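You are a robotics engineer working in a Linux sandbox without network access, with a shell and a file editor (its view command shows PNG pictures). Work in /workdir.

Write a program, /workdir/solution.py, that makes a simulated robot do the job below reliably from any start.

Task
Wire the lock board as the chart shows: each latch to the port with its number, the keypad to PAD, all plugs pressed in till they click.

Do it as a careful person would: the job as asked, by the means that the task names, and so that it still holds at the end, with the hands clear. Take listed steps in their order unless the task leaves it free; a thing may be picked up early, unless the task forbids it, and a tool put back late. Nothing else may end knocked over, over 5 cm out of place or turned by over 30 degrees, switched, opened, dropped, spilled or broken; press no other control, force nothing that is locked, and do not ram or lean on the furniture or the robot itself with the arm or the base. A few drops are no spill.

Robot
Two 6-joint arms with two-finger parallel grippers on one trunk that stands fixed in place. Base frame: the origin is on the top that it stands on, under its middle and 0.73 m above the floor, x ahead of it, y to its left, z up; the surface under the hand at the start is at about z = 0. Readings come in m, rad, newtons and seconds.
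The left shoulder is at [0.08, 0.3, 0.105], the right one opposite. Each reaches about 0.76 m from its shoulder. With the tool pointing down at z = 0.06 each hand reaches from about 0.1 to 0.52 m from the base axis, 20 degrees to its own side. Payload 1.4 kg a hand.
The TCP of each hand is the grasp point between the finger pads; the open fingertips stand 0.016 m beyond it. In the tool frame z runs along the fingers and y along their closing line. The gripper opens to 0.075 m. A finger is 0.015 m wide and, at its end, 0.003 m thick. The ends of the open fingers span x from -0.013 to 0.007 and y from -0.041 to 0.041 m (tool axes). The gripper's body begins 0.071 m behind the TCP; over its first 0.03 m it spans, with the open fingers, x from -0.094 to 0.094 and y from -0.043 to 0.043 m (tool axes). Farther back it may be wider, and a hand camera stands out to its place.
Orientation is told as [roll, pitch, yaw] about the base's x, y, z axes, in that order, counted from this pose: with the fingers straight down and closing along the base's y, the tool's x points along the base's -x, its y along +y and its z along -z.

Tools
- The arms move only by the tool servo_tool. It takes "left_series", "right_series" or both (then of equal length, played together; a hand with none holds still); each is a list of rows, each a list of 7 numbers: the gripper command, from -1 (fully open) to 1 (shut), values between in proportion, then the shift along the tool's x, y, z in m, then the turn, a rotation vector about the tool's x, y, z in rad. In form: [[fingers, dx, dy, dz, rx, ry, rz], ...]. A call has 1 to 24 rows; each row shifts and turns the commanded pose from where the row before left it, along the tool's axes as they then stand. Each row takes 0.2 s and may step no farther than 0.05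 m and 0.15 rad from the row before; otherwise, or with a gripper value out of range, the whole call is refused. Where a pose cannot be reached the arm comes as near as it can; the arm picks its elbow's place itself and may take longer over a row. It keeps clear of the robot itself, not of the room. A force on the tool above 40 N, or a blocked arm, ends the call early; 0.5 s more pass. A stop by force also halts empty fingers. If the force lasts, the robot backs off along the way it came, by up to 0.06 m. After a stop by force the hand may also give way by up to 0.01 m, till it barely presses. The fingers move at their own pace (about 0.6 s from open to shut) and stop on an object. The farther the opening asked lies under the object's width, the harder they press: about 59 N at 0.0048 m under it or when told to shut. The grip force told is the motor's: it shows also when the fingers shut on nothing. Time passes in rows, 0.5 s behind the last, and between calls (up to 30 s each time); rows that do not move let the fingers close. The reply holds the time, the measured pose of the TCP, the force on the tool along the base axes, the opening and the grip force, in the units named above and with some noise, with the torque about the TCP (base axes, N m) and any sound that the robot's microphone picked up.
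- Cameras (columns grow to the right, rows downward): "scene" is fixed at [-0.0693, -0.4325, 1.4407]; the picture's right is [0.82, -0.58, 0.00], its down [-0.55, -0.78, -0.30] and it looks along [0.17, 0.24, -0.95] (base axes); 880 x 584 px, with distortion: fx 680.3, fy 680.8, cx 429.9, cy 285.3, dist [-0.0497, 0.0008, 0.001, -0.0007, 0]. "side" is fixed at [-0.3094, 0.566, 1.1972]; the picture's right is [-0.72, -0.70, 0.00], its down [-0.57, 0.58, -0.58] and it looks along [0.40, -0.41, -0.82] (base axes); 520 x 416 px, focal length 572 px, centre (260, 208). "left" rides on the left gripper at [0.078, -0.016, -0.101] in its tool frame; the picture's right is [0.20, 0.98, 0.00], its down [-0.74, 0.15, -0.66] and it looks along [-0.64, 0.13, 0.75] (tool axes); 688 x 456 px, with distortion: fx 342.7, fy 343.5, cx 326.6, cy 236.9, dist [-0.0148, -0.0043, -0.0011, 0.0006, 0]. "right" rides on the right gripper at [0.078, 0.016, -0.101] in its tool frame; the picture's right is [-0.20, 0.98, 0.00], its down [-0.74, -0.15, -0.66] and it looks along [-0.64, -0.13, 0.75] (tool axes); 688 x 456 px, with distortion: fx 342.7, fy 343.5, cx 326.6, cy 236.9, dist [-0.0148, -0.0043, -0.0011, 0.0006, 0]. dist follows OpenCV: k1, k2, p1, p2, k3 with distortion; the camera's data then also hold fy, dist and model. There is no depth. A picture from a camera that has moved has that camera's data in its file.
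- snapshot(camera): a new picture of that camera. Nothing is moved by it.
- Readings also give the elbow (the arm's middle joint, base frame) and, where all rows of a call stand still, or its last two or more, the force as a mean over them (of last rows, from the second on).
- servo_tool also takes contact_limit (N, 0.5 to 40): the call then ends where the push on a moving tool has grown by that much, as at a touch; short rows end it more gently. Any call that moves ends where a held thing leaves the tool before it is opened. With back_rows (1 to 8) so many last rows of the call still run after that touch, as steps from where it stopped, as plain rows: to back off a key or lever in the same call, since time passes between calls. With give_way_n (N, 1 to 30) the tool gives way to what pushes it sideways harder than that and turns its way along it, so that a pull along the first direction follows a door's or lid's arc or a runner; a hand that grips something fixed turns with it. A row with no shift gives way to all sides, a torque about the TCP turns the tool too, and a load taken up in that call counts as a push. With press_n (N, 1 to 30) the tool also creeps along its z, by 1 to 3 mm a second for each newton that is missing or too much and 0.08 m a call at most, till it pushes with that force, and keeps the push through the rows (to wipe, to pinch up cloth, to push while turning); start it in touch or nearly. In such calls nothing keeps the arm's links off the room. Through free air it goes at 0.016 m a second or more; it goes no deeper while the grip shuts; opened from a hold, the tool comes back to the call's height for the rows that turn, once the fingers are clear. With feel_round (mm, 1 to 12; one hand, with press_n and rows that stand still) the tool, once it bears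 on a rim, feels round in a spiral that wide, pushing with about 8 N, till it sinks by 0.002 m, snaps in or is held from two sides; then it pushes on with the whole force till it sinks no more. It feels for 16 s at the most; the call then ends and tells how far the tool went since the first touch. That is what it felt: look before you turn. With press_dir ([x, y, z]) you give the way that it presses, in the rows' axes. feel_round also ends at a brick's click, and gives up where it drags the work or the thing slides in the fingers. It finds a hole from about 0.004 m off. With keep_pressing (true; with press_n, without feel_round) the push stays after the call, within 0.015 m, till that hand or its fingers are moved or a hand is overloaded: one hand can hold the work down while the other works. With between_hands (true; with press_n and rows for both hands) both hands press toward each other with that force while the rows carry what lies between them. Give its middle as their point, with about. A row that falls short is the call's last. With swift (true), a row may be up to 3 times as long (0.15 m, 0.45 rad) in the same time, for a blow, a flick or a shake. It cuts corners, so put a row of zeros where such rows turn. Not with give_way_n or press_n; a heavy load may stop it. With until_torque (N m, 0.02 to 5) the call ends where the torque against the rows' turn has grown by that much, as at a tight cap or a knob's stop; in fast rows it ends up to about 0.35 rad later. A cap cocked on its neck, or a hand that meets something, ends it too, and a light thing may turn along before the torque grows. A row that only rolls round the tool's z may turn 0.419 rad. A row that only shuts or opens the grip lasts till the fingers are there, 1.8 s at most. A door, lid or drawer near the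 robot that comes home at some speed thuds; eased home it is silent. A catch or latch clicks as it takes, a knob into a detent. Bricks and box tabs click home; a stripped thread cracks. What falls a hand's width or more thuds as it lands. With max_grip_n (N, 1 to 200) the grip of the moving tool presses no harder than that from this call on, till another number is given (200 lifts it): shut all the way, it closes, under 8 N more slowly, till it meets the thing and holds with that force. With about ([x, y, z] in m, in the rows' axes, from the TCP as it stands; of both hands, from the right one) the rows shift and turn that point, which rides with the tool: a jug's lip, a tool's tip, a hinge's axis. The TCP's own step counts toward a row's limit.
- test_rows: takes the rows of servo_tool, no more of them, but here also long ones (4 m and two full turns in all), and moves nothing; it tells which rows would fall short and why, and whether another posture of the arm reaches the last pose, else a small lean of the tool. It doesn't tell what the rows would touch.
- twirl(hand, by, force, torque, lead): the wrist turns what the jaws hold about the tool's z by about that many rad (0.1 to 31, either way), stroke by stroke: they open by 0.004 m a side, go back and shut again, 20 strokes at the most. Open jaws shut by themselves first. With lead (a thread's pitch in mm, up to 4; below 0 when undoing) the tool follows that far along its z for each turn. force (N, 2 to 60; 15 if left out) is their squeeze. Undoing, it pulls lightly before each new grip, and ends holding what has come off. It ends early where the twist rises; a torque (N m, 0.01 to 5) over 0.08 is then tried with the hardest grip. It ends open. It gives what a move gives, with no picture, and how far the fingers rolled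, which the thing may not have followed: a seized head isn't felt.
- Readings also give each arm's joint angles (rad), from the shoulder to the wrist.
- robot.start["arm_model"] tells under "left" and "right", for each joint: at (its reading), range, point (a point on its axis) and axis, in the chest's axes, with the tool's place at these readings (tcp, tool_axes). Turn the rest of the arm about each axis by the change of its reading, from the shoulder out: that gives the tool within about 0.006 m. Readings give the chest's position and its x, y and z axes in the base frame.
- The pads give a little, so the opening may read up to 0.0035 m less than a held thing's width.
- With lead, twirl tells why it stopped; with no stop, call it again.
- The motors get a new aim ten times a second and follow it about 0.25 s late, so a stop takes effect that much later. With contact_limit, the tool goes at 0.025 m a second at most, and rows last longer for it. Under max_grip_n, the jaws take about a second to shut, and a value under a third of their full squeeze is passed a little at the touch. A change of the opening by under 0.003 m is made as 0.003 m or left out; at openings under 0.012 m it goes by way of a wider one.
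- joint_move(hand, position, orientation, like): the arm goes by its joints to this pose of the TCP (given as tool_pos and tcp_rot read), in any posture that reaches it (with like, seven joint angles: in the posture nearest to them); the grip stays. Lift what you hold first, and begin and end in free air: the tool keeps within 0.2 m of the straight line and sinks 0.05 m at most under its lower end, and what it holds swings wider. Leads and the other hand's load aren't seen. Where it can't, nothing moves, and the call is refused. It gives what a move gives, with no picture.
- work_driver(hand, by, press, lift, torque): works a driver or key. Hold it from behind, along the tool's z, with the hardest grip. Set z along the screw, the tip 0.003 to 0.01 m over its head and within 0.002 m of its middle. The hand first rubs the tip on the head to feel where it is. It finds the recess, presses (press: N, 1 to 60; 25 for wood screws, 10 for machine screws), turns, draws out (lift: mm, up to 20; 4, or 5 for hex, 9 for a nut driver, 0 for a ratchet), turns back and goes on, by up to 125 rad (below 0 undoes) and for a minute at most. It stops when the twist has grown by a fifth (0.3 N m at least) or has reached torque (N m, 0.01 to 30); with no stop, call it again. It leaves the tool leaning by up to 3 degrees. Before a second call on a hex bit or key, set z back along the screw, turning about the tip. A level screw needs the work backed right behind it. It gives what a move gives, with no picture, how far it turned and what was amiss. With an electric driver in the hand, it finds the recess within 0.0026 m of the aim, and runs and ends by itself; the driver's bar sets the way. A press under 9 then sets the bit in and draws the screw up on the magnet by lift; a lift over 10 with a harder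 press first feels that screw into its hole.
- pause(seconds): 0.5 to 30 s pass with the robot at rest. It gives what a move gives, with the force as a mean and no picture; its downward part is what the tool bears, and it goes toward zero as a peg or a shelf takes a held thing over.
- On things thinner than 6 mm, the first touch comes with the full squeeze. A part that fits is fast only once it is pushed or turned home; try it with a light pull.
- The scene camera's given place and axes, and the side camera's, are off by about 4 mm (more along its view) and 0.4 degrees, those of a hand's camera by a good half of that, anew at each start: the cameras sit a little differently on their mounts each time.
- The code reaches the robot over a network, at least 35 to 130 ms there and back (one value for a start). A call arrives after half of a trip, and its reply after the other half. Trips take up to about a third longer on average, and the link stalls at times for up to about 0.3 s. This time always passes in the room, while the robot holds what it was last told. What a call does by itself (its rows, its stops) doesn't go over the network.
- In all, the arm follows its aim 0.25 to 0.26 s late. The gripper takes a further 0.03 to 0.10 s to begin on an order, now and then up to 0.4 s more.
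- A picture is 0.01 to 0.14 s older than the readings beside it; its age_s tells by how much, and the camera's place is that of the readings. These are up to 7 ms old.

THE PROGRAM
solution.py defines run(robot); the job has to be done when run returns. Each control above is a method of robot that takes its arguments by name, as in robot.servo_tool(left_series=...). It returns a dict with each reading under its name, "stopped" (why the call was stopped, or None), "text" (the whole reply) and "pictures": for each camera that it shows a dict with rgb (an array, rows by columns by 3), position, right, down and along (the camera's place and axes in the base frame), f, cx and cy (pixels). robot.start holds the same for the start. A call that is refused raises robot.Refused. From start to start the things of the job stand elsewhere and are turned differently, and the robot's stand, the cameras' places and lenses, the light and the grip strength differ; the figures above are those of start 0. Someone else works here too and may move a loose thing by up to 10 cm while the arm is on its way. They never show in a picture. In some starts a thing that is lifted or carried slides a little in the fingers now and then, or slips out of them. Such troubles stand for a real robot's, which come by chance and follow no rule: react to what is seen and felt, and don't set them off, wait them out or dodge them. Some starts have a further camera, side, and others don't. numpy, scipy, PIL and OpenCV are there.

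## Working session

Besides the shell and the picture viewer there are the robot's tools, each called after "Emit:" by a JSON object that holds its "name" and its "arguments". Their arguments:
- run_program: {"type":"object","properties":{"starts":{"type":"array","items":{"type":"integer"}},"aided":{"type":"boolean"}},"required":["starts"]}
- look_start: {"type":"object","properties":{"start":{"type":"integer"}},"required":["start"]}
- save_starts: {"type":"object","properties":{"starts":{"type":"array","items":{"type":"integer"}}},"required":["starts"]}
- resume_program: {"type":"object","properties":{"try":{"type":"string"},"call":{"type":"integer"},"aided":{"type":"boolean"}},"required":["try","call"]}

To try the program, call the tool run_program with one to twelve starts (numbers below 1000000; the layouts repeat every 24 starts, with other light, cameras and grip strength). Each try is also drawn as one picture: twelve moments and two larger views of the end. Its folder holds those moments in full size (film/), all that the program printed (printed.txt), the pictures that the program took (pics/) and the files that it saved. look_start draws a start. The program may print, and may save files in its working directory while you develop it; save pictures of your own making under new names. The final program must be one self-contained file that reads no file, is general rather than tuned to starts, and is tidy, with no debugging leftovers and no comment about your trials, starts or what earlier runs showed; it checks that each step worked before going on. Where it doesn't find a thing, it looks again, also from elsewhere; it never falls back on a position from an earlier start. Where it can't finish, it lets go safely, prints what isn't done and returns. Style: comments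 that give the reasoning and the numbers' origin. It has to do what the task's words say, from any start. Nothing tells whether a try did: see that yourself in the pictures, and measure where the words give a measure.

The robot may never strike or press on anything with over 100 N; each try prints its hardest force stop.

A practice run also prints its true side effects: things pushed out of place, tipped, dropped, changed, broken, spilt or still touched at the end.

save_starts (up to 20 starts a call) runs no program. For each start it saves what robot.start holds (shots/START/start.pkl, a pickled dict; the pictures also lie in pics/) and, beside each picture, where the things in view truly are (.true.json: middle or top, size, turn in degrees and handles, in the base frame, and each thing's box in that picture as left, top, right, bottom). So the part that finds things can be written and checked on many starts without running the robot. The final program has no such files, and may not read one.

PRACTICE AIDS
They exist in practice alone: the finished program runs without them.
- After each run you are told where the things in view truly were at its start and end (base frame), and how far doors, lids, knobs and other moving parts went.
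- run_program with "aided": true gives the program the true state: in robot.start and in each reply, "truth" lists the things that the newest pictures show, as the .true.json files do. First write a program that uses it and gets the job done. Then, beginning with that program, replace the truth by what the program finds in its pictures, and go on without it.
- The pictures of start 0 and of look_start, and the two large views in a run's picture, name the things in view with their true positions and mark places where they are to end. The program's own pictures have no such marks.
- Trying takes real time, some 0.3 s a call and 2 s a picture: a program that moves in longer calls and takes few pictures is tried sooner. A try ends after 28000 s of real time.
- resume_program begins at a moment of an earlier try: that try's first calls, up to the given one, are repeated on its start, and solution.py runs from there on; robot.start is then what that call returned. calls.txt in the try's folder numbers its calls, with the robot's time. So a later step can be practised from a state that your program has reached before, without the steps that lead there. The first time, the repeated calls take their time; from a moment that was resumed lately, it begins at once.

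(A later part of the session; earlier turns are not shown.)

```bash
cd /workdir; cat src/50_room.py
```

```text
# ---------------------------------------------------------------------------
# What the hand has to keep clear of
# ---------------------------------------------------------------------------

def finger_balls():
    """One finger as balls (x, y, z, radius), with its pad in the plane y = 0."""
    balls = []
    for z in np.array([12.7, 6, -1, -8, -16, -27, -40, -55]) / 1000:
        x0, x1, y0, y1 = (np.interp(-z, -FINGER[:, 0], FINGER[:, k]) for k in range(1, 5))
        r = (y1 - y0) / 2
        balls += [[x, y0 + r, z, r] for x in np.linspace(x0 + r, x1 - r, int((x1 - x0) / 0.011) + 2)]
    return np.array(balls)


FINGER_BALLS = finger_balls()
# The gripper's body, its motor and the camera, in tool axes, from the robot's data and pictures.
BODY_BALLS = np.array([[x, y, -0.086, 0.016] for x in (-0.08, -0.055, -0.03, -0.003) for y in (-0.029, 0, 0.029)]
                      + [[-0.044, 0, -0.13, 0.04], [0.085, 0.012, -0.108, 0.026], [0.085, -0.012, -0.108, 0.026]])
# The camera pole and the arms' feet and columns, as wide as test_rows keeps the hand off them.
TRUNK_BALLS = np.array([[0, 0, 0.01, 0.065]] + [[0, 0, z, 0.03] for z in np.arange(0.06, 0.5, 0.04)]
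                       + [[0.06, s * y, 0, 0.058] for s in (1, -1) for y in (0.23, 0.3, 0.37)]
                       + [[0.06, s * 0.3, z, r] for s in (1, -1) for z, r in ((0.05, 0.058), (0.105, 0.066))])
HANG = np.array([-0.04, 0.0, 0.0])        # where a held lead's cord turns downward from the leaning hand
CHART_LEAN, CHART_FOOT, CHART_WIDTH = np.radians(30), 128.0, 410.0
# Boxes on the plate and round it, with the level of their tops (mm over the bench). The keypad
# counts as 5 mm higher, for its keys. After the latches come their bolts and the plate's screws,
# then the neighbour's station, the side wall, the back wall and the cartons behind the robot.
BOXES = np.array([(0, 0, 2000, 2000, 0), (*PLATE_BOX, 3), (*BOARD_BOX, 18), (*KEYPAD_BOX, 23)]
                 + [(*box, 18) for box in LATCH_BOX.values()]
                 + [(x, 207 * np.sign(y), 9, 5, 18) for x, y in LATCH.values()]
                 + [(x, y, 5, 5, 6) for x in (-190, 94) for y in (-212, 212)]
                 + [(0, 1470, 2000, 1000, 110), (0, -1940, 2000, 1000, 2000),
                    (1375, 0, 1000, 2000, 2000), (-1550, 0, 1000, 2000, 200)], float)


def box_distance(*beyond):
    """The distance from boxes, negative within, given by how much each half size is exceeded."""
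    return np.linalg.norm(np.maximum(beyond, 0), axis=0) + np.minimum(np.max(beyond, 0), 0)


def arm_balls(arm, q, opening):
    """Hand and links as balls in the base frame. The farther from the fingertips, the less well
    their place is known, so they grow by 6 % of that distance."""
    finger = FINGER_BALLS + [0, opening / 2, 0, 0]
    hand = np.vstack([finger, finger * [1, -1, 1, 1], BODY_BALLS])
    hand[:, 3] += 0.06 * np.maximum(0.0127 - hand[:, 2], 0)
    p, R = arm.true_pose(q)
    hand[:, :3] = hand[:, :3] @ R.T + p
    shoulder, elbow, pitch, yaw = forward(arm.hand, q)[2]
    links = np.vstack([np.linspace(shoulder, elbow, 5)[3:], np.linspace(elbow, pitch, 5)[1:], yaw])
    return np.vstack([hand, np.c_[links, np.full(len(links), 0.055)]])


def thinned(hand, joints):
    """Of closely spaced waypoints, those that make one servo row each."""
    poses = [forward(hand, q)[:2] for q in joints]
    kept, (last_p, last_R) = [], poses[0]
    for q, pose, (p, R) in zip(joints[1:], poses[1:], poses[2:]):
        if norm(p - last_p) > 0.043 or norm(rot_vector(last_R.T @ R)) > 0.14:
            kept.append(q)
            last_p, last_R = pose
    return kept + [joints[-1]]


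def plug_balls(plug):
    return np.array([[*(plug.place + z * plug.nose), r]
                     for z, r in ((0.016, 0.003), (0.006, 0.008), (-0.006, 0.008), (-0.019, 0.004))])


def find_chart(views, plate):
    """The chart's span along the plate's y (mm), from its two green columns; else all it could take."""
    z, y = np.mgrid[30:200:5.0, -450:451:5.0]
    face = plate.point(CHART_FOOT + 15 + z * np.tan(CHART_LEAN), y, z - 1000 * TOP)
    rgb = np.array([view.sample(view.balanced(), face) for view in views])
    green = np.any((rgb[..., 1] - rgb[..., 0]) / (rgb[..., 1] + 10) > 0.25, 0).mean(0)
    middles = np.arange(-150, 151, 5)
    score = [min(green[np.abs(y[0] - middle - side) < 45].mean() for side in (-135, 135)) for middle in middles]
    middle, doubt = (middles[np.argmax(score)], 20) if max(score) > 0.25 else (0, 110)
    return middle - CHART_WIDTH / 2 - doubt, middle + CHART_WIDTH / 2 + doubt


class Room:
    def __init__(self, plate, arms):
        self.plate, self.arms = plate, arms
        self.chart = -315.0, 315.0
        self.seated = {}                        # the plugs that have clicked, by socket
        self.loose = []                         # the other plugs, as last seen
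        self.failed = []                        # tool poses at which the step in hand went wrong

    def on_bench(self, place):
        """Whether a place belongs to this work: in the arms' reach, between the bench's end and
        the neighbour's station, and not on the chart."""
        x, y, _ = self.plate.local(place)
        return (min(norm(place - arm_base(hand)) for hand in SIDE) < 0.66 and place[0] > 0 and -610 < y < 470
                and not (x > CHART_FOOT + 25 and self.chart[0] + 20 < y < self.chart[1] - 20))

    def seems_seated(self, plug):
        """Whether a plug that was seen is one of the seated ones. From afar these seem up to 25 mm off."""
        return any(norm(plug.place - other.place) < (0.03 if plug.nose[2] < -0.85 else 0.015)
                   for other in self.seated.values() if other.kind == plug.kind)

    def ground_at(self, place):
        """The level on which a plug there would rest: that of a box if it is well over one, else the bench's."""
        inside = np.all(np.abs(self.plate.local(place)[:2] - BOXES[:, :2]) < BOXES[:, 2:4] - 4, axis=1)
        return TOP if BOXES[inside, 4].max(initial=0) > 10 else 0.0

    def obstacles(self, arm, target=None, now=False):
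        """Balls for the trunk, all plugs but `target`, and the other arm: as it is now, or parked."""
        other = self.arms["left" if arm.hand == "right" else "right"]
        limb = arm_balls(other, other.q if now else self.rest(other), FULL_OPENING)[2 * len(FINGER_BALLS) - 10:]
        balls = [TRUNK_BALLS, limb + [0, 0, 0, 0.045]]
        for plug in [*self.seated.values(), *self.loose]:
            if target is None or norm(plug.place - target.place) > 0.013:
                balls.append(plug_balls(plug))
        return np.vstack(balls)

    def gap(self, arm, q, opening, obstacles):
        """The least distance between the arm at these joint angles and the room."""
        balls = arm_balls(arm, q, opening)
        x, y, z = self.plate.local(balls[:, :3]).T[:, :, None] + np.array([0, 0, 1000 * TOP])[:, None, None]
        middle_x, middle_y, half_x, half_y, top = BOXES.T
        boxes = box_distance(np.abs(x - middle_x) - half_x, np.abs(y - middle_y) - half_y, z - top)
        before = (CHART_FOOT - x) * np.cos(CHART_LEAN) + z * np.sin(CHART_LEAN)
        chart = np.max([before, self.chart[0] - y, y - self.chart[1]], 0)
        others = cdist(balls[:, :3], obstacles[:, :3]) - obstacles[:, 3]
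        return (np.hstack([boxes / 1000, chart / 1000, others]).min(1) - balls[:, 3]).min()

    def strain(self, arm, poses, opening, obstacles):
        """A cost that grows near the joints' ends, the room and poses that failed; inf if it can't be."""
        joints = [arm.joints_for(*pose, rounds=1) for pose in poses]
        margin = min(map(joint_margin, joints))
        if margin < 0.03:
            return np.inf
        gap = min(self.gap(arm, q, opening, obstacles) for q in joints)
        alike = sum(np.exp(-(norm(p - poses[0][0]) / 0.05) ** 2 - 2 * (3 - np.trace(R.T @ poses[0][1])))
                    for p, R in self.failed)
        return np.inf if gap < -0.001 else 0.15 / margin + np.exp(-gap / 0.004) + 3 * alike

    def route(self, arm, goal, height):
        """Joint waypoints to `goal` and the least gap along them.

        They lie on a line in joint space, but the shoulder leans back as far as it takes to
        pass at `height` and clear of things.
        """
        obstacles = self.obstacles(arm, now=True)
        ends = [arm.true_pose(q)[0] for q in (arm.q, goal)]
        length = norm(ends[1] - ends[0]) + 0.04 * np.abs(goal - arm.q)[4:].max()
        n = int(max(length / 0.012, norm(goal - arm.q) / 0.05)) + 1
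        joints, least = [], np.inf
        for share in np.arange(1, n) / n:
            line = arm.q + (goal - arm.q) * share
            level = min(height, ends[0][2] + 1.5 * length * share, ends[1][2] + 1.5 * length * (1 - share))
            leaning = [q for q in line - np.outer(np.arange(0, 0.8, 0.025), np.eye(7)[1]) if outreach(q) > 0.08]
            q = next((q for q in leaning if (arm.true_pose(q)[0][2] >= level or q is leaning[-1])
                      and self.gap(arm, q, arm.opening, obstacles) > 0.008), line)
            if q is line:
                least = min(least, self.gap(arm, line, arm.opening, obstacles))
            joints.append(q)
        return thinned(arm.hand, [arm.q, *joints, goal]), least

    @staticmethod
    def raised(arm, height):
        """Joint angles with the TCP straight over its place; the hand leans outward as far as that takes."""
        p, R = arm.pose
        axis = np.cross(p - arm_base(arm.hand), UP)
        options = [arm.joints_for(np.r_[p[:2], max(p[2], height)], rot(lean * axis / norm(axis)) @ R)
                   for lean in np.arange(0, 0.9, 0.1)]
        return next((q for q in options if joint_margin(q) > 0), arm.q)

    def rest(self, arm):
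        """Joint angles with the arm drawn in, high, and turned 80 degrees away from the plate."""
        x, y, _ = self.plate.origin - arm_base(arm.hand)
        away = np.arctan2(y, x) + SIDE[arm.hand] * np.radians(80)
        return inverse(arm.hand, arm_base(arm.hand) + 0.24 * heading(away) + 0.11 * UP,
                       tool_axes(away + np.pi, np.radians(-35)))

    def viewpoint(self, arm, points, earlier=(), steep=1.0):
        """Cost, pose and line of sight for a look at the points, unlike the `earlier` lines of sight.

        `steep` is the sine of the best angle for that line against the bench.
        """
        # The line of sight through the middle of the picture's upper half, clear of the fingers.
        sight = np.array([-0.39, 0.08 * SIDE[arm.hand], 0.917])
        target = (np.min(points, 0) + np.max(points, 0)) / 2
        obstacles, best = self.obstacles(arm), (np.inf, None, None)
        for facing, tilt, far in itertools.product(range(0, 360, 30), range(-30, 46, 15), (0.25, 0.3, 0.35)):
            R = tool_axes(np.radians(facing), np.radians(tilt))
            ray = R @ sight
            camera = target - far * ray
            p = camera - R @ arm.mount[1]
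            q = inverse(arm.hand, p, R)
            if joint_margin(q) > 0:
                # Best from near by, but with the fingers over the arching cords.
                hidden = 1 - arm.open_view.seen_from((R @ arm.mount[0], camera)).shows(points).mean()
                cost = (8 * far + 4 * abs(steep + ray[2]) + 6 * hidden + 30 * max(0.16 - p[2], 0)
                        + 0.6 * norm(q - arm.q) + sum(4 * np.exp(-norm(ray - other) / 0.3) for other in earlier))
                if cost < best[0]:
                    cost += self.strain(arm, [(p, R)], FULL_OPENING, obstacles)
                    best = min(best, (cost, (p, R), ray), key=first)
        return best

    def open_ground(self):
        """Places round board and latches, and how far each is from boxes, chart, plugs and wired cords."""
        x, y = np.mgrid[-260:90:20, -330:331:20]
        outside = (x < -130) | (np.abs(y) > 210)
        x, y = x[outside, None], y[outside, None]
        middle_x, middle_y, half_x, half_y, _ = BOXES[2:].T
        edges = box_distance(np.abs(x - middle_x) - half_x, np.abs(y - middle_y) - half_y)
        # The hand needs 30 mm more room before the chart than a finger does.
        chart = np.max([CHART_FOOT - x, self.chart[0] - y, y - self.chart[1]], 0) - 30
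        places = self.plate.point(x[:, 0], y[:, 0], np.full(len(x), -16))
        taken = [plug.place for plug in [*self.seated.values(), *self.loose]] + [
            place for _, a, b in WIRING if a in self.seated and b in self.seated
            for place in np.linspace(self.seated[a].place, self.seated[b].place, 6)]
        return places, np.hstack([edges / 1000, chart / 1000, cdist(places, np.reshape(taken, (-1, 3))) - 0.01]).min(1)

    def detour(self, start, by, goal):
        """How much longer a cord gets on seated plugs that it may catch, if its end goes to `goal` by way of `by`."""
        swept = np.float32([start, by, goal])[:, :2].copy()
        caught = [plug.place for plug in self.seated.values()
                  if cv2.pointPolygonTest(swept, plug.place[:2].tolist(), True) > -0.03]
        return max([norm(place - start) + norm(goal - place) - norm(goal - start) for place in caught], default=0.0)

    def hanging(self, arm, place, levels):
        """Joint angles that hang a held lead over `place` from each of the levels; None if there are none.

        The hand has to lean outward to get so high. It rolls so that the cord leaves it sideways.
        """
        x, y, _ = place - arm_base(arm.hand)
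        obstacles, options = self.obstacles(arm), []
        for lean, roll in itertools.product(np.radians(range(45, 91, 5)), (1.7, -1.7)):
            R = tool_axes(np.arctan2(y, x) + np.pi, -lean) @ rot_z(roll)
            poses = [(np.r_[(place - R @ HANG)[:2], level], R) for level in levels]
            cost = self.strain(arm, poses, 0.015, obstacles)
            if cost < np.inf:
                joints = [arm.joints_for(*pose) for pose in poses]
                options.append((cost + 2 * lean + 0.3 * norm(joints[0] - arm.q), joints))
        return min(options, key=first)[1] if options else None
```

```bash
cd /workdir; cat src/40_arm.py; cat dev/dbg.py
```

```text
# ---------------------------------------------------------------------------
# An arm that learns where it truly is
# ---------------------------------------------------------------------------

# How far each joint trails its command while it moves (rad), and how stiff it is (N m / rad);
# both fitted to the joints' readings against their commands.
FRICTION = np.array([0.0045, 0.012, 0.0, 0.007, 0.010, 0.008, 0.008])
STIFFNESS = np.array([80, 80, np.inf, 80, 20, 20, 20])
SPRING = 300                              # N/m: about what these come to at the fingertips
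# The unknowns between readings and truth, with their spread: six joint offsets, the give of
# shoulder and elbow with reach, the plate's place, and a small rest (shift, turn) that holds
# only near the pose where it was seen.
ERROR_SPREAD = np.array([0.03, 0.02, 0.02, 0.04, 0.04, 0.05, 0.03, 0.03, 0.012, 0.012, 0.001,
                         0.001, 0.001, 0.001, 0.005, 0.005, 0.005])
LOCAL = slice(11, 17)
FULL_OPENING = 0.075


class Setback(Exception):
    """A step did not work out; the job goes on from what is then seen."""


class Arm:
    def __init__(self, robot, hand):
        self.robot, self.hand = robot, hand
        self.mount, self.mount_measured = camera_mount(hand), False
        self.error, self.cov = np.zeros(len(ERROR_SPREAD)), np.diag(ERROR_SPREAD ** 2)
        self.grip = -1.0
        self.heard = ""
        self.q = None
        self.read(robot.start)
        self.command = self.q                   # the joint angles last commanded
        self.open_view = self.masked(robot.start["pictures"][hand])     # what the open fingers leave free

    # -- where the hand is

    def read(self, reply):
        h = self.hand
        R = Rotation.from_euler("xyz", reply[h + "_tcp_rot"]).as_matrix() @ TOOL_DOWN
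        # The pose is read more finely than the joints.
        q = inverse(h, np.array(reply[h + "_tool_pos"]), R)
        coarse = np.array(reply[h + "_joint angles"])
        q = q if q is not None and np.abs(q - coarse).max() < 0.02 else coarse
        if self.q is not None:
            kept = np.ones(len(self.error))
            kept[LOCAL] = np.exp(-norm(q - self.q) / 0.6)
            self.error *= kept
            self.cov = self.cov * np.outer(kept, kept) + np.diag((1 - kept ** 2) * ERROR_SPREAD ** 2)
        self.q = q
        self.opening = reply[h + "_grip_width"]
        self.span = self.opening + reply[h + "_grasp_force"] / 59000     # the pads give by 1 mm for 59 N
        self.heard += str(reply.get("heard", ""))
        self.reply = reply
        return reply

    def true_pose(self, q, error=None):
        error = self.error if error is None else error
        _, _, (shoulder, elbow, _, wrist) = forward(self.hand, q)
        offset = np.array([*error[:2], 0.0, *error[2:6]])
        offset[1] += error[6] * (np.hypot(*(wrist - shoulder)[:2]) - 0.3)
        offset[3] += error[7] * (np.hypot(*(wrist - elbow)[:2]) - 0.25)
        p, R, _ = forward(self.hand, q + offset)
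        return p + error[8:11] + error[11:14], rot(error[14:17]) @ R

    @property
    def pose(self):
        return self.true_pose(self.q)

    def at(self, point):
        """Where a point that rides with the tool is."""
        p, R = self.pose
        return p + R @ point

    def joints_for(self, p, R, rounds=3):
        """The readings at which the tool truly has this pose; None if the arm is too short."""
        aim_p, aim_R = p, R
        for _ in range(rounds):
            q = inverse(self.hand, aim_p, aim_R)
            if q is None:
                return None
            got_p, got_R = self.true_pose(q)
            aim_p, aim_R = aim_p + p - got_p, R @ got_R.T @ aim_R
        return inverse(self.hand, aim_p, aim_R)

    def camera_pose(self, error=None):
        p, R = self.true_pose(self.q, error)
        return R @ self.mount[0], p + R @ self.mount[1]

    def filtered(self, misfit, noise, loose):
        """The error and its covariance after a measurement; misfits beyond `loose` fade out."""
        x, prior = self.error.copy(), np.linalg.inv(self.cov)
        for scale in (8 * loose, 4 * loose, 2 * loose, loose, loose):
            e, J = misfit(x), slope(misfit, x, 1e-4)
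            w = 1 / (noise ** 2 * (1 + (e / scale) ** 2) ** 2)
            information = prior + J.T @ (J * w[:, None])
            x -= np.linalg.solve(information, J.T @ (w * e) + prior @ (x - self.error))
        return x, np.linalg.inv(information)

    def picture(self):
        return self.masked(self.robot.snapshot(camera=self.hand)["pictures"][self.hand])

    def masked(self, picture):
        """The picture as a View from the camera's true place, with the hand's own parts masked."""
        if not self.mount_measured and self.opening > 0.03:
            place = measure_mount(View(picture), self.mount, self.opening)
            if place is not None:
                self.mount, self.mount_measured = (self.mount[0], place), True
        view = View(picture).seen_from(self.camera_pose())
        for polygon in finger_outlines(view, self.mount, self.opening):
            cv2.fillConvexPoly(view.free, np.round(polygon).astype(np.int32), 0.0)
        view.free[355:] = 0                     # the gripper's rails fill the picture's foot
        return view

    def sight_plate(self, view, plate):
        """Correct the arm's error by the plate's landmarks; gives how many of them agree."""
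        def centre(error):
            p, R = self.true_pose(self.q, error)
            return p + R[:, 2] * max(p[2], 0.0)

        if view.shows([plate.point(x, y) for x, y, _, _ in MARKS]).sum() < 3:
            return 0
        J = slope(centre, self.error, 1e-4)
        doubt = 1000 * np.sqrt(np.trace(J @ self.cov @ J.T))
        error, cov, agree = self.error, self.cov, 0
        if doubt > 8:
            _, seen = search_plate(view, plate.origin, (0.07, 0.07), plate.yaw)
            points, pixels = seen.marks_in(view, 9.0)
            points = plate.point(*seen.local(points).T)
        else:
            points, pixels = plate.marks_in(view, 3 * doubt + 3)
        for final in (False, True):
            if len(points) < 3:
                agree = 0
                break

            def misfit(x):
                return (view.project(points, self.camera_pose(x)) - pixels).ravel()

            error, cov = self.filtered(misfit, 0.3, 1.5)
            agree = int((np.linalg.norm(misfit(error).reshape(-1, 2), axis=1) < 1.2).sum())
            if not final:
                view.R, view.t = self.camera_pose(error)
                points, pixels = plate.marks_in(view, 2.4)
        if agree >= (3 if doubt <= 8 else 7):
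            self.error, self.cov = error, cov
        else:
            agree = 0
        view.R, view.t = self.camera_pose()
        return agree

    # -- moving

    def send(self, joints, **options):
        """Command these joint angles in turn, in rows within the servo's limits."""
        rows = []
        last_p, last_R, _ = forward(self.hand, self.command)
        for q in np.clip(joints, Q_LOW + 0.002, Q_HIGH - 0.002):
            p, R, _ = forward(self.hand, q)
            turn = rot_vector(last_R.T @ R)
            n = int(max(norm(p - last_p) / 0.049, norm(turn) / 0.148)) + 1
            rows += [[float(v) for v in (self.grip, *(last_R @ rot(turn * k / n)).T @ (p - last_p) / n, *turn / n)]
                     for k in range(n)]
            last_p, last_R, self.command = p, R, q
        for i in range(0, len(rows), 24):
            try:
                reply = self.read(self.robot.servo_tool(**{self.hand + "_series": rows[i:i + 24]}, **options))
                stopped, short = reply["stopped"], "out of reach" in reply["text"]
            except self.robot.Refused as why:
                stopped, short = why, False
            if stopped or short:
                missed = norm(self.command - self.q) > 0.1 or i + 24 < len(rows)
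                self.rebase()
                if stopped or missed:
                    raise Setback(f"the {self.hand} arm was stopped: {stopped or 'out of reach'}")

    def rebase(self):
        """Make the commanded pose known again, by a joint move to where the arm is."""
        self.command = np.clip(self.q, Q_LOW + 0.01, Q_HIGH - 0.01)
        p, R, _ = forward(self.hand, self.command)
        angles = Rotation.from_matrix(R @ TOOL_DOWN).as_euler("xyz")
        self.read(self.robot.joint_move(hand=self.hand, position=p.tolist(), orientation=angles.tolist(),
                                        like=self.command.tolist()))

    def open_to(self, width):
        """The fingers' opening from the next move on; 0 shuts them."""
        self.grip = 1 - 2 * width / FULL_OPENING

    def wait(self, rows=1, **options):
        self.send([self.command] * rows, **options)

    def check_reach(self, joints):
        if min(map(joint_margin, joints)) < -0.05:
            raise Setback(f"the {self.hand} arm does not reach")

    def through(self, joints, **options):
        """Follow joint waypoints, each joint led by its friction so that it arrives."""
        self.check_reach(joints)
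        commands, last, lead = [], self.q, np.clip(self.command - self.q, -2.5 * FRICTION, 2.5 * FRICTION)
        for q in joints:
            way, moving = np.sign(q - last), np.abs(q - last) > 0.0012
            # A joint that already pulls the right way keeps the lead that it has shown to need.
            lead = np.where(moving, way * np.where(way * lead > 0.7 * FRICTION, way * lead, FRICTION), lead)
            last = np.where(moving, q, last)
            commands.append(q + lead)
        self.send(commands, **options)

    def move(self, *poses, step=0.03, **options):
        """Go in straight lines through `poses`, by `step` in a row at most."""
        joints, (last_p, last_R) = [], self.pose
        for p, R in poses:
            turn = rot_vector(R @ last_R.T)
            n = int(max(norm(p - last_p) / step, norm(turn) / 0.125)) + 1
            joints += [self.joints_for(last_p + (p - last_p) * k / n, rot(turn * k / n) @ last_R)
                       for k in range(1, n + 1)]
            last_p, last_R = p, R
        self.through(joints, **options)

    def settle(self, pose, point, tolerance, tries):
        """Nudge the joints until the tool's `point` is within the tolerance of its aim."""
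        for _ in range(tries):
            if norm((pose[0] + pose[1] @ point - self.at(point)) * [1, 1, 0.6]) < tolerance:
                break
            self.move(pose)

    def spring(self, q, point, force):
        """How far beyond `q` the soft joints have to be commanded for `point` to push with `force`."""
        def place(q):
            p, R, _ = forward(self.hand, q)
            return p + R @ point

        return force @ slope(place, q, 1e-4) / STIFFNESS

    def bear(self, poses, point, force, rows=2):
        """Go through poses at which `point` pushes with `force`."""
        joints = [self.joints_for(*pose) for pose in poses]
        self.check_reach(joints)
        lead = self.spring(joints[-1], point, force) + FRICTION * np.tanh((joints[-1] - self.q) / 0.002)
        self.ramp([q + lead for q in joints], [rows] * len(joints))

    def relax(self):
        self.ramp([self.q], [2])

    def ramp(self, stops, rows):
        self.send([q for a, b, n in zip([self.command, *stops], stops, rows) for q in np.linspace(a, b, n + 1)[1:]])

    def land(self, q, descent, point):
        """Lift `point` and stand it down with 3.5 N about where the joint angles `q` put it.

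        `descent` is the joints' way for the last 14 mm down. Every joint comes from the same side
        each time, from beyond its play of 0.01 rad, so the point misses by the same each time.
        """
        way = np.where(descent < 0, -1, 1) * (FRICTION > 0)
        lead, run_up = way * FRICTION, way * np.maximum(np.abs(descent), 0.015)
        over = q - 0.3 * descent + lead
        self.ramp([self.q - 0.7 * descent - lead, q - run_up - lead, over, over, q + 0.2 * descent + lead,
                   q + 0.2 * descent + lead + self.spring(q, point, -3.5 * UP)], [2, 2, 3, 1, 2, 1])
import pickle, time, traceback, os, functools
np.set_printoptions(precision=1, suppress=True, linewidth=220)
D = np.degrees
G = dict(calls=0, t=0.0, n=0, job=None, w0=time.time(), view=None, truth=None)

def log(*a):
    with open("log.txt", "a") as f:
        print(f"[{G['calls']:4d} {G['t']:6.1f} w{time.time() - G['w0']:4.0f}]", *a, file=f)

class Proxy:
    def __init__(self, robot):
        self._r = robot; self.start = robot.start; self.Refused = robot.Refused
    def __getattr__(self, name):
        def call(**kw):
            r = getattr(self._r, name)(**kw)
            G['calls'] += 1; G['t'] = r.get("time_s", G['t'])
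            if r.get("heard") or r.get("stopped"): log("   !!", name, "heard", r.get("heard"), "stopped", r.get("stopped"))
            if "out of reach" in r.get("text", ""): log("   !! short", [l for l in r["text"].splitlines() if "out of reach" in l][0][-130:])
            if name == "snapshot": G['truth'] = r.get("truth")
            return r
        return call

def loc(p): return G['job'].room.plate.local(p) + [0, 0, 18]
def hs(h): return f"(x{h.place[0]*1000:.1f} y{h.place[1]*1000:.1f} z{h.place[2]*1000:.1f} a{D(h.angle):.0f}{'' if h.across else ' n'})"
def ps(p): return f"{p.kind[0]}{loc(p.place)} hd{D(np.arctan2(p.nose[1], p.nose[0])):.0f} tl{D(np.arccos(-p.nose[2])):.0f} y{abs(p.axes[2,1]):.1f} q{p.quality:.2f}"
def pos(pose): return f"{loc(pose[0])} f{D(facing_of(pose[1])):.0f} t{D(np.arcsin(pose[1][:, 2] @ heading(facing_of(pose[1])))):.0f} r{D(np.arcsin(pose[1][2, 1])):.0f}"
def near_truth(arm, p):
    out = []
    for t in G['truth'] or []:
        if t["name"].endswith("plug"):
            c = np.array(t["centre"]) + arm.error[8:11]
            if norm(c - p) < 0.025: out.append(f"TRUE{loc(c)} hd{t['yaw'] - 90:.0f} tl{t['tilt']}")
    return " ".join(out)

def wrap_method(cls, name, before=None, after=None):
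    old = getattr(cls, name)
    @functools.wraps(old)
    def new(self, *a, **k):
        if before: before(self, *a, **k)
        r = old(self, *a, **k)
        if after: after(self, r, *a, **k)
        return r
    setattr(cls, name, new)

def save_view(arm, view):
    G['n'] += 1; G['view'] = view
    os.makedirs("v", exist_ok=True)
    pickle.dump(dict(png=cv2.imencode(".png", view.rgb)[1], K=view.K, dist=view.dist, R=view.R, t=view.t, hand=arm.hand, mount=arm.mount,
                     opening=arm.opening, truth=G['truth'], error=arm.error.copy(), q=arm.q, command=arm.command, plate=(G['job'].room.plate.origin, G['job'].room.plate.yaw), pose=arm.pose), open(f"v/{G['n']:03d}.pkl", "wb"))

_sp = Arm.sight_plate
def sight(self, view, plate):
    p0 = self.at(GRIP); n = _sp(self, view, plate); save_view(self, view)
    log(f"  v{G['n']} {self.hand} {pos(self.pose)} marks {n} d{(self.at(GRIP) - p0) * 1000}", f"TIP {loc(self.at(G['tip']))}" if G.get('tip') is not None else "")
    return n
Arm.sight_plate = sight

_fh = fit_held
def fit_held(view, guess, *a):
    q, h = _fh(view, guess, *a); arm = G['job'].active
    log(f"    held {hs(h)} q{q:.2f} guess {hs(guess)} span {arm.span*1000:.1f} tip {loc(arm.at(h.tip))} mid {loc(arm.at(h.place))}", near_truth(arm, arm.at(h.place)))
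    return q, h

_pi = plugs_in
def plugs_in(*a, **k):
    t = time.process_time(); r = _pi(*a, **k)
    log(f"    plugs ({time.process_time() - t:.1f}s)", "; ".join(ps(p) for p in r)[:400]); return r

def checkpoint(job, *a):
    job.pending = list(a) if isinstance(a[0], Planner) else None
    if job.pending: a[0].known = {}
    robot = job.robot
    job.robot = None
    for arm in job.arms.values(): arm.robot = None; arm.open_view.rgb = arm.open_view.rgb[:1, :1]; arm.reply = {k: v for k, v in arm.reply.items() if k != "pictures"}
    def plain(o):
        if isinstance(o, (Job, Arm, Room, Plate, Plug, Planner, Held, View)): return ("OBJ", type(o).__name__, id(o), plain(o.__dict__))
        if isinstance(o, dict): return {k: plain(v) for k, v in o.items()}
        if isinstance(o, list): return [plain(v) for v in o]
        return o
    pickle.dump((plain(job), G['calls'], G['n']), open(f"cp{G['calls']:04d}.pkl", "wb"))
    job.robot = robot
    for arm in job.arms.values(): arm.robot = robot
    log("  cp", "source", loc(a[0].source)) if job.pending else log("=== CONNECT", *a)

def restore(path, robot):
    data, G['calls'], G['n'] = pickle.load(open(path, "rb")); made = {}
    def live(o):
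        if isinstance(o, tuple) and len(o) == 4 and isinstance(o[0], str) and o[0] == "OBJ":
            if o[2] not in made:
                cls = globals()[o[1]]; made[o[2]] = cls.__new__(cls); made[o[2]].__dict__.update({'ground': 0.0} if cls is Plug else {}, **live(o[3]))
            return made[o[2]]
        if isinstance(o, dict): return {k: live(v) for k, v in o.items()}
        if isinstance(o, list): return [live(v) for v in o]
        return o
    job = live(data); job.robot = robot
    for arm in job.arms.values(): arm.robot = robot
    return job

wrap_method(Job, "connect", before=checkpoint)
wrap_method(Job, "seat", before=checkpoint)
wrap_method(Job, "prepare", after=lambda s, r: log("plate", s.room.plate.origin * 1000, D(s.room.plate.yaw), "chart", s.room.chart, "spots", len(s.spots), "mounts", [a.mount[1] * 1000 for a in s.arms.values()]))
wrap_method(Job, "best_of", after=lambda s, r, plugs, *a: log(f"  best of {len(plugs)}: {r[0]:.1f}", *((ps(r[2].plug), r[1].arm.hand, pos(r[2].pose(r[2].plug))) if r[1] else ())))
wrap_method(Job, "track", after=lambda s, r, *a: log("    track", ps(r), near_truth(s.active, r.place)))
wrap_method(Job, "turn", before=lambda s, arm, t, h: log(f"  TURN {hs(t.held)} -> {D(t.angle):.0f} at {loc(t.spot)} way {t.way} tilts {D(np.array(t.tilts))}"))
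wrap_method(Job, "insert", before=lambda s, arm, socket, held, facing, *a: log(f"  INSERT {socket} {hs(held)} facing {D(facing):.0f}"))
wrap_method(Job, "recover", before=lambda s: log("  RECOVER", traceback.format_exc().strip().splitlines()[-1] if "Setback" in traceback.format_exc().strip().splitlines()[-1] else traceback.format_exc()))
wrap_method(Planner, "grasp", after=lambda s, r, plug, *a, **k: k.get("near") is not None and log(f"    grasp {r[0]:.1f}", *((pos(r[1].pose(plug)), hs(r[1].held), r[1].opening) if r[1] else ())))
def bear_log(arm, r, poses, point, force, *a):
    log("      bear", force, "aim", loc(poses[-1][0] + poses[-1][1] @ point), "got", loc(arm.at(point)), "F", np.array(arm.reply[arm.hand + "_ft_force"]), "rot", D(rot_vector(arm.pose[1] @ poses[-1][1].T)))
wrap_method(Arm, "bear", after=bear_log)
wrap_method(Arm, "land", before=lambda s, q, d, point: G.update(tip=point), after=lambda s, r, q, d, point: log("      land", loc(s.at(point)), "F", np.array(s.reply[s.hand + "_ft_force"])))
wrap_method(Job, "enter", after=lambda s, r, *a: G.update(tip=None))
wrap_method(Job, "lay_out", before=lambda s, *a: log("  LAYOUT", *a))
wrap_method(Job, "laying", after=lambda s, r, *a: log("  LAYING", loc(r[0]) if r else None))
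wrap_method(Arm, "settle", after=lambda s, r, pose, point, *a: log("      settled off", (s.at(point) - pose[0] - pose[1] @ point) * 1000))
wrap_method(Job, "follow_cord", after=lambda s, r, *a: log("  END", ps(r) if r else None))
wrap_method(Room, "hanging", after=lambda s, r, arm, place, *a: log("    hang", loc(place), r is not None))
_tc = trace_cord
def trace_cord(*a):
    r = _tc(*a); log("    trace", *[f"{loc(a[3][k].place)} {r[1][k]:.2f};" for k in np.argsort(r[1])[:3]], f"last {loc(r[0][-1])} zmax {r[0][:, 2].max() * 1000:.0f}"); return r
_cg = Job.check_grip
def check_grip(arm):
    if not 0.0132 < arm.span < 0.0166: log("    bad grip", arm.opening, arm.span)
    _cg(arm)
Job.check_grip = staticmethod(check_grip)
wrap_method(Job, "gauged", after=lambda s, r, arm, held: log("    GAUGED", hs(r), "tip", loc(arm.at(r.tip))))
_route = Room.route
def route(self, arm, goal, height):
    j, g = _route(self, arm, goal, height)
    if g < 0.008: log(f"    route gap {g*1000:.0f}")
    return j, g
Room.route = route

_fp = search_plate
def search_plate(*a):
    r = _fp(*a); log(f"  plate score {r[0]:.2f}", r[1].origin * 1000, D(r[1].yaw)); return r
_ro = rise_of
def rise_of(view, plug):
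    r = _ro(view, plug)
    tr = [t["centre"][2] for t in G['truth'] or [] if t["name"].endswith("plug") and norm(np.array(t["centre"]) + G['job'].active.error[8:11] - plug.place) < 0.02]
    name = [k for k, v in G['job'].room.seated.items() if v is plug][0]
    if r: log(f"    rise {name}: {r[0] * 1000:.2f} w{r[1]:.1f}", tr)
    return r
wrap_method(Job, "inspect", before=lambda s: checkpoint(s, "inspect"), after=lambda s, r: log("  RAISED", {k: round(v * 1000, 1) for k, v in s.raised.items()}))
wrap_method(Job, "press_home", before=lambda s, socket: checkpoint(s, "press", socket))

class Enough(BaseException): pass
SETBACKS = 22
PRESET = {}

def run(robot):
    robot = Proxy(robot); G['w0'] = time.time()
    try:
        if RESUME:
            paths = ['/workdir/runs/' + p for p in RESUME.split(',')]
            miss = lambda p: sum(norm(a.q - robot.start[h + "_joint angles"]) for h, a in restore(p, robot).arms.items())
            job = G['job'] = restore(min(paths, key=miss), robot)
            job.__dict__.setdefault("tried", []); job.__dict__.setdefault("raised", {}); job.__dict__.setdefault("presses", dict.fromkeys(SOCKETS, 0))
            for k in job.tries: job.tries[k] = PRESET.get(k, job.tries[k])
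        else:
            job = G['job'] = Job(robot)
        if LIMIT:
            count = [0]
            def stop(*a):
                count[0] += 1
                if count[0] > LIMIT: checkpoint(job, "stop"); raise Enough
            wrap_method(Job, "connect", before=stop)
        bad = [0]
        def many(*a):
            bad[0] += 1
            if bad[0] > SETBACKS: log("  RECOVER (last)", traceback.format_exc().strip().splitlines()[-1]); raise Enough
        wrap_method(Job, "recover", before=many)
        wrap_method(Job, "lay_out", before=lambda *a: bad.__setitem__(0, bad[0] + 0.5))
        if not RESUME: job.prepare()
        elif getattr(job, "pending", None):
            job.pending[0].__dict__.setdefault("anchor", job.room.seated.get(OTHER_END[job.pending[1]]))
            job.attempt(job.seat, *job.pending)
        job.work()
    except Enough:
        pass
    except Exception:
        log(traceback.format_exc()); print(traceback.format_exc()[-150:])
    log("END seated", list(job.room.seated)); print("seated", len(job.room.seated), "t", G['t'], "wall", round(time.time() - G['w0']))
```

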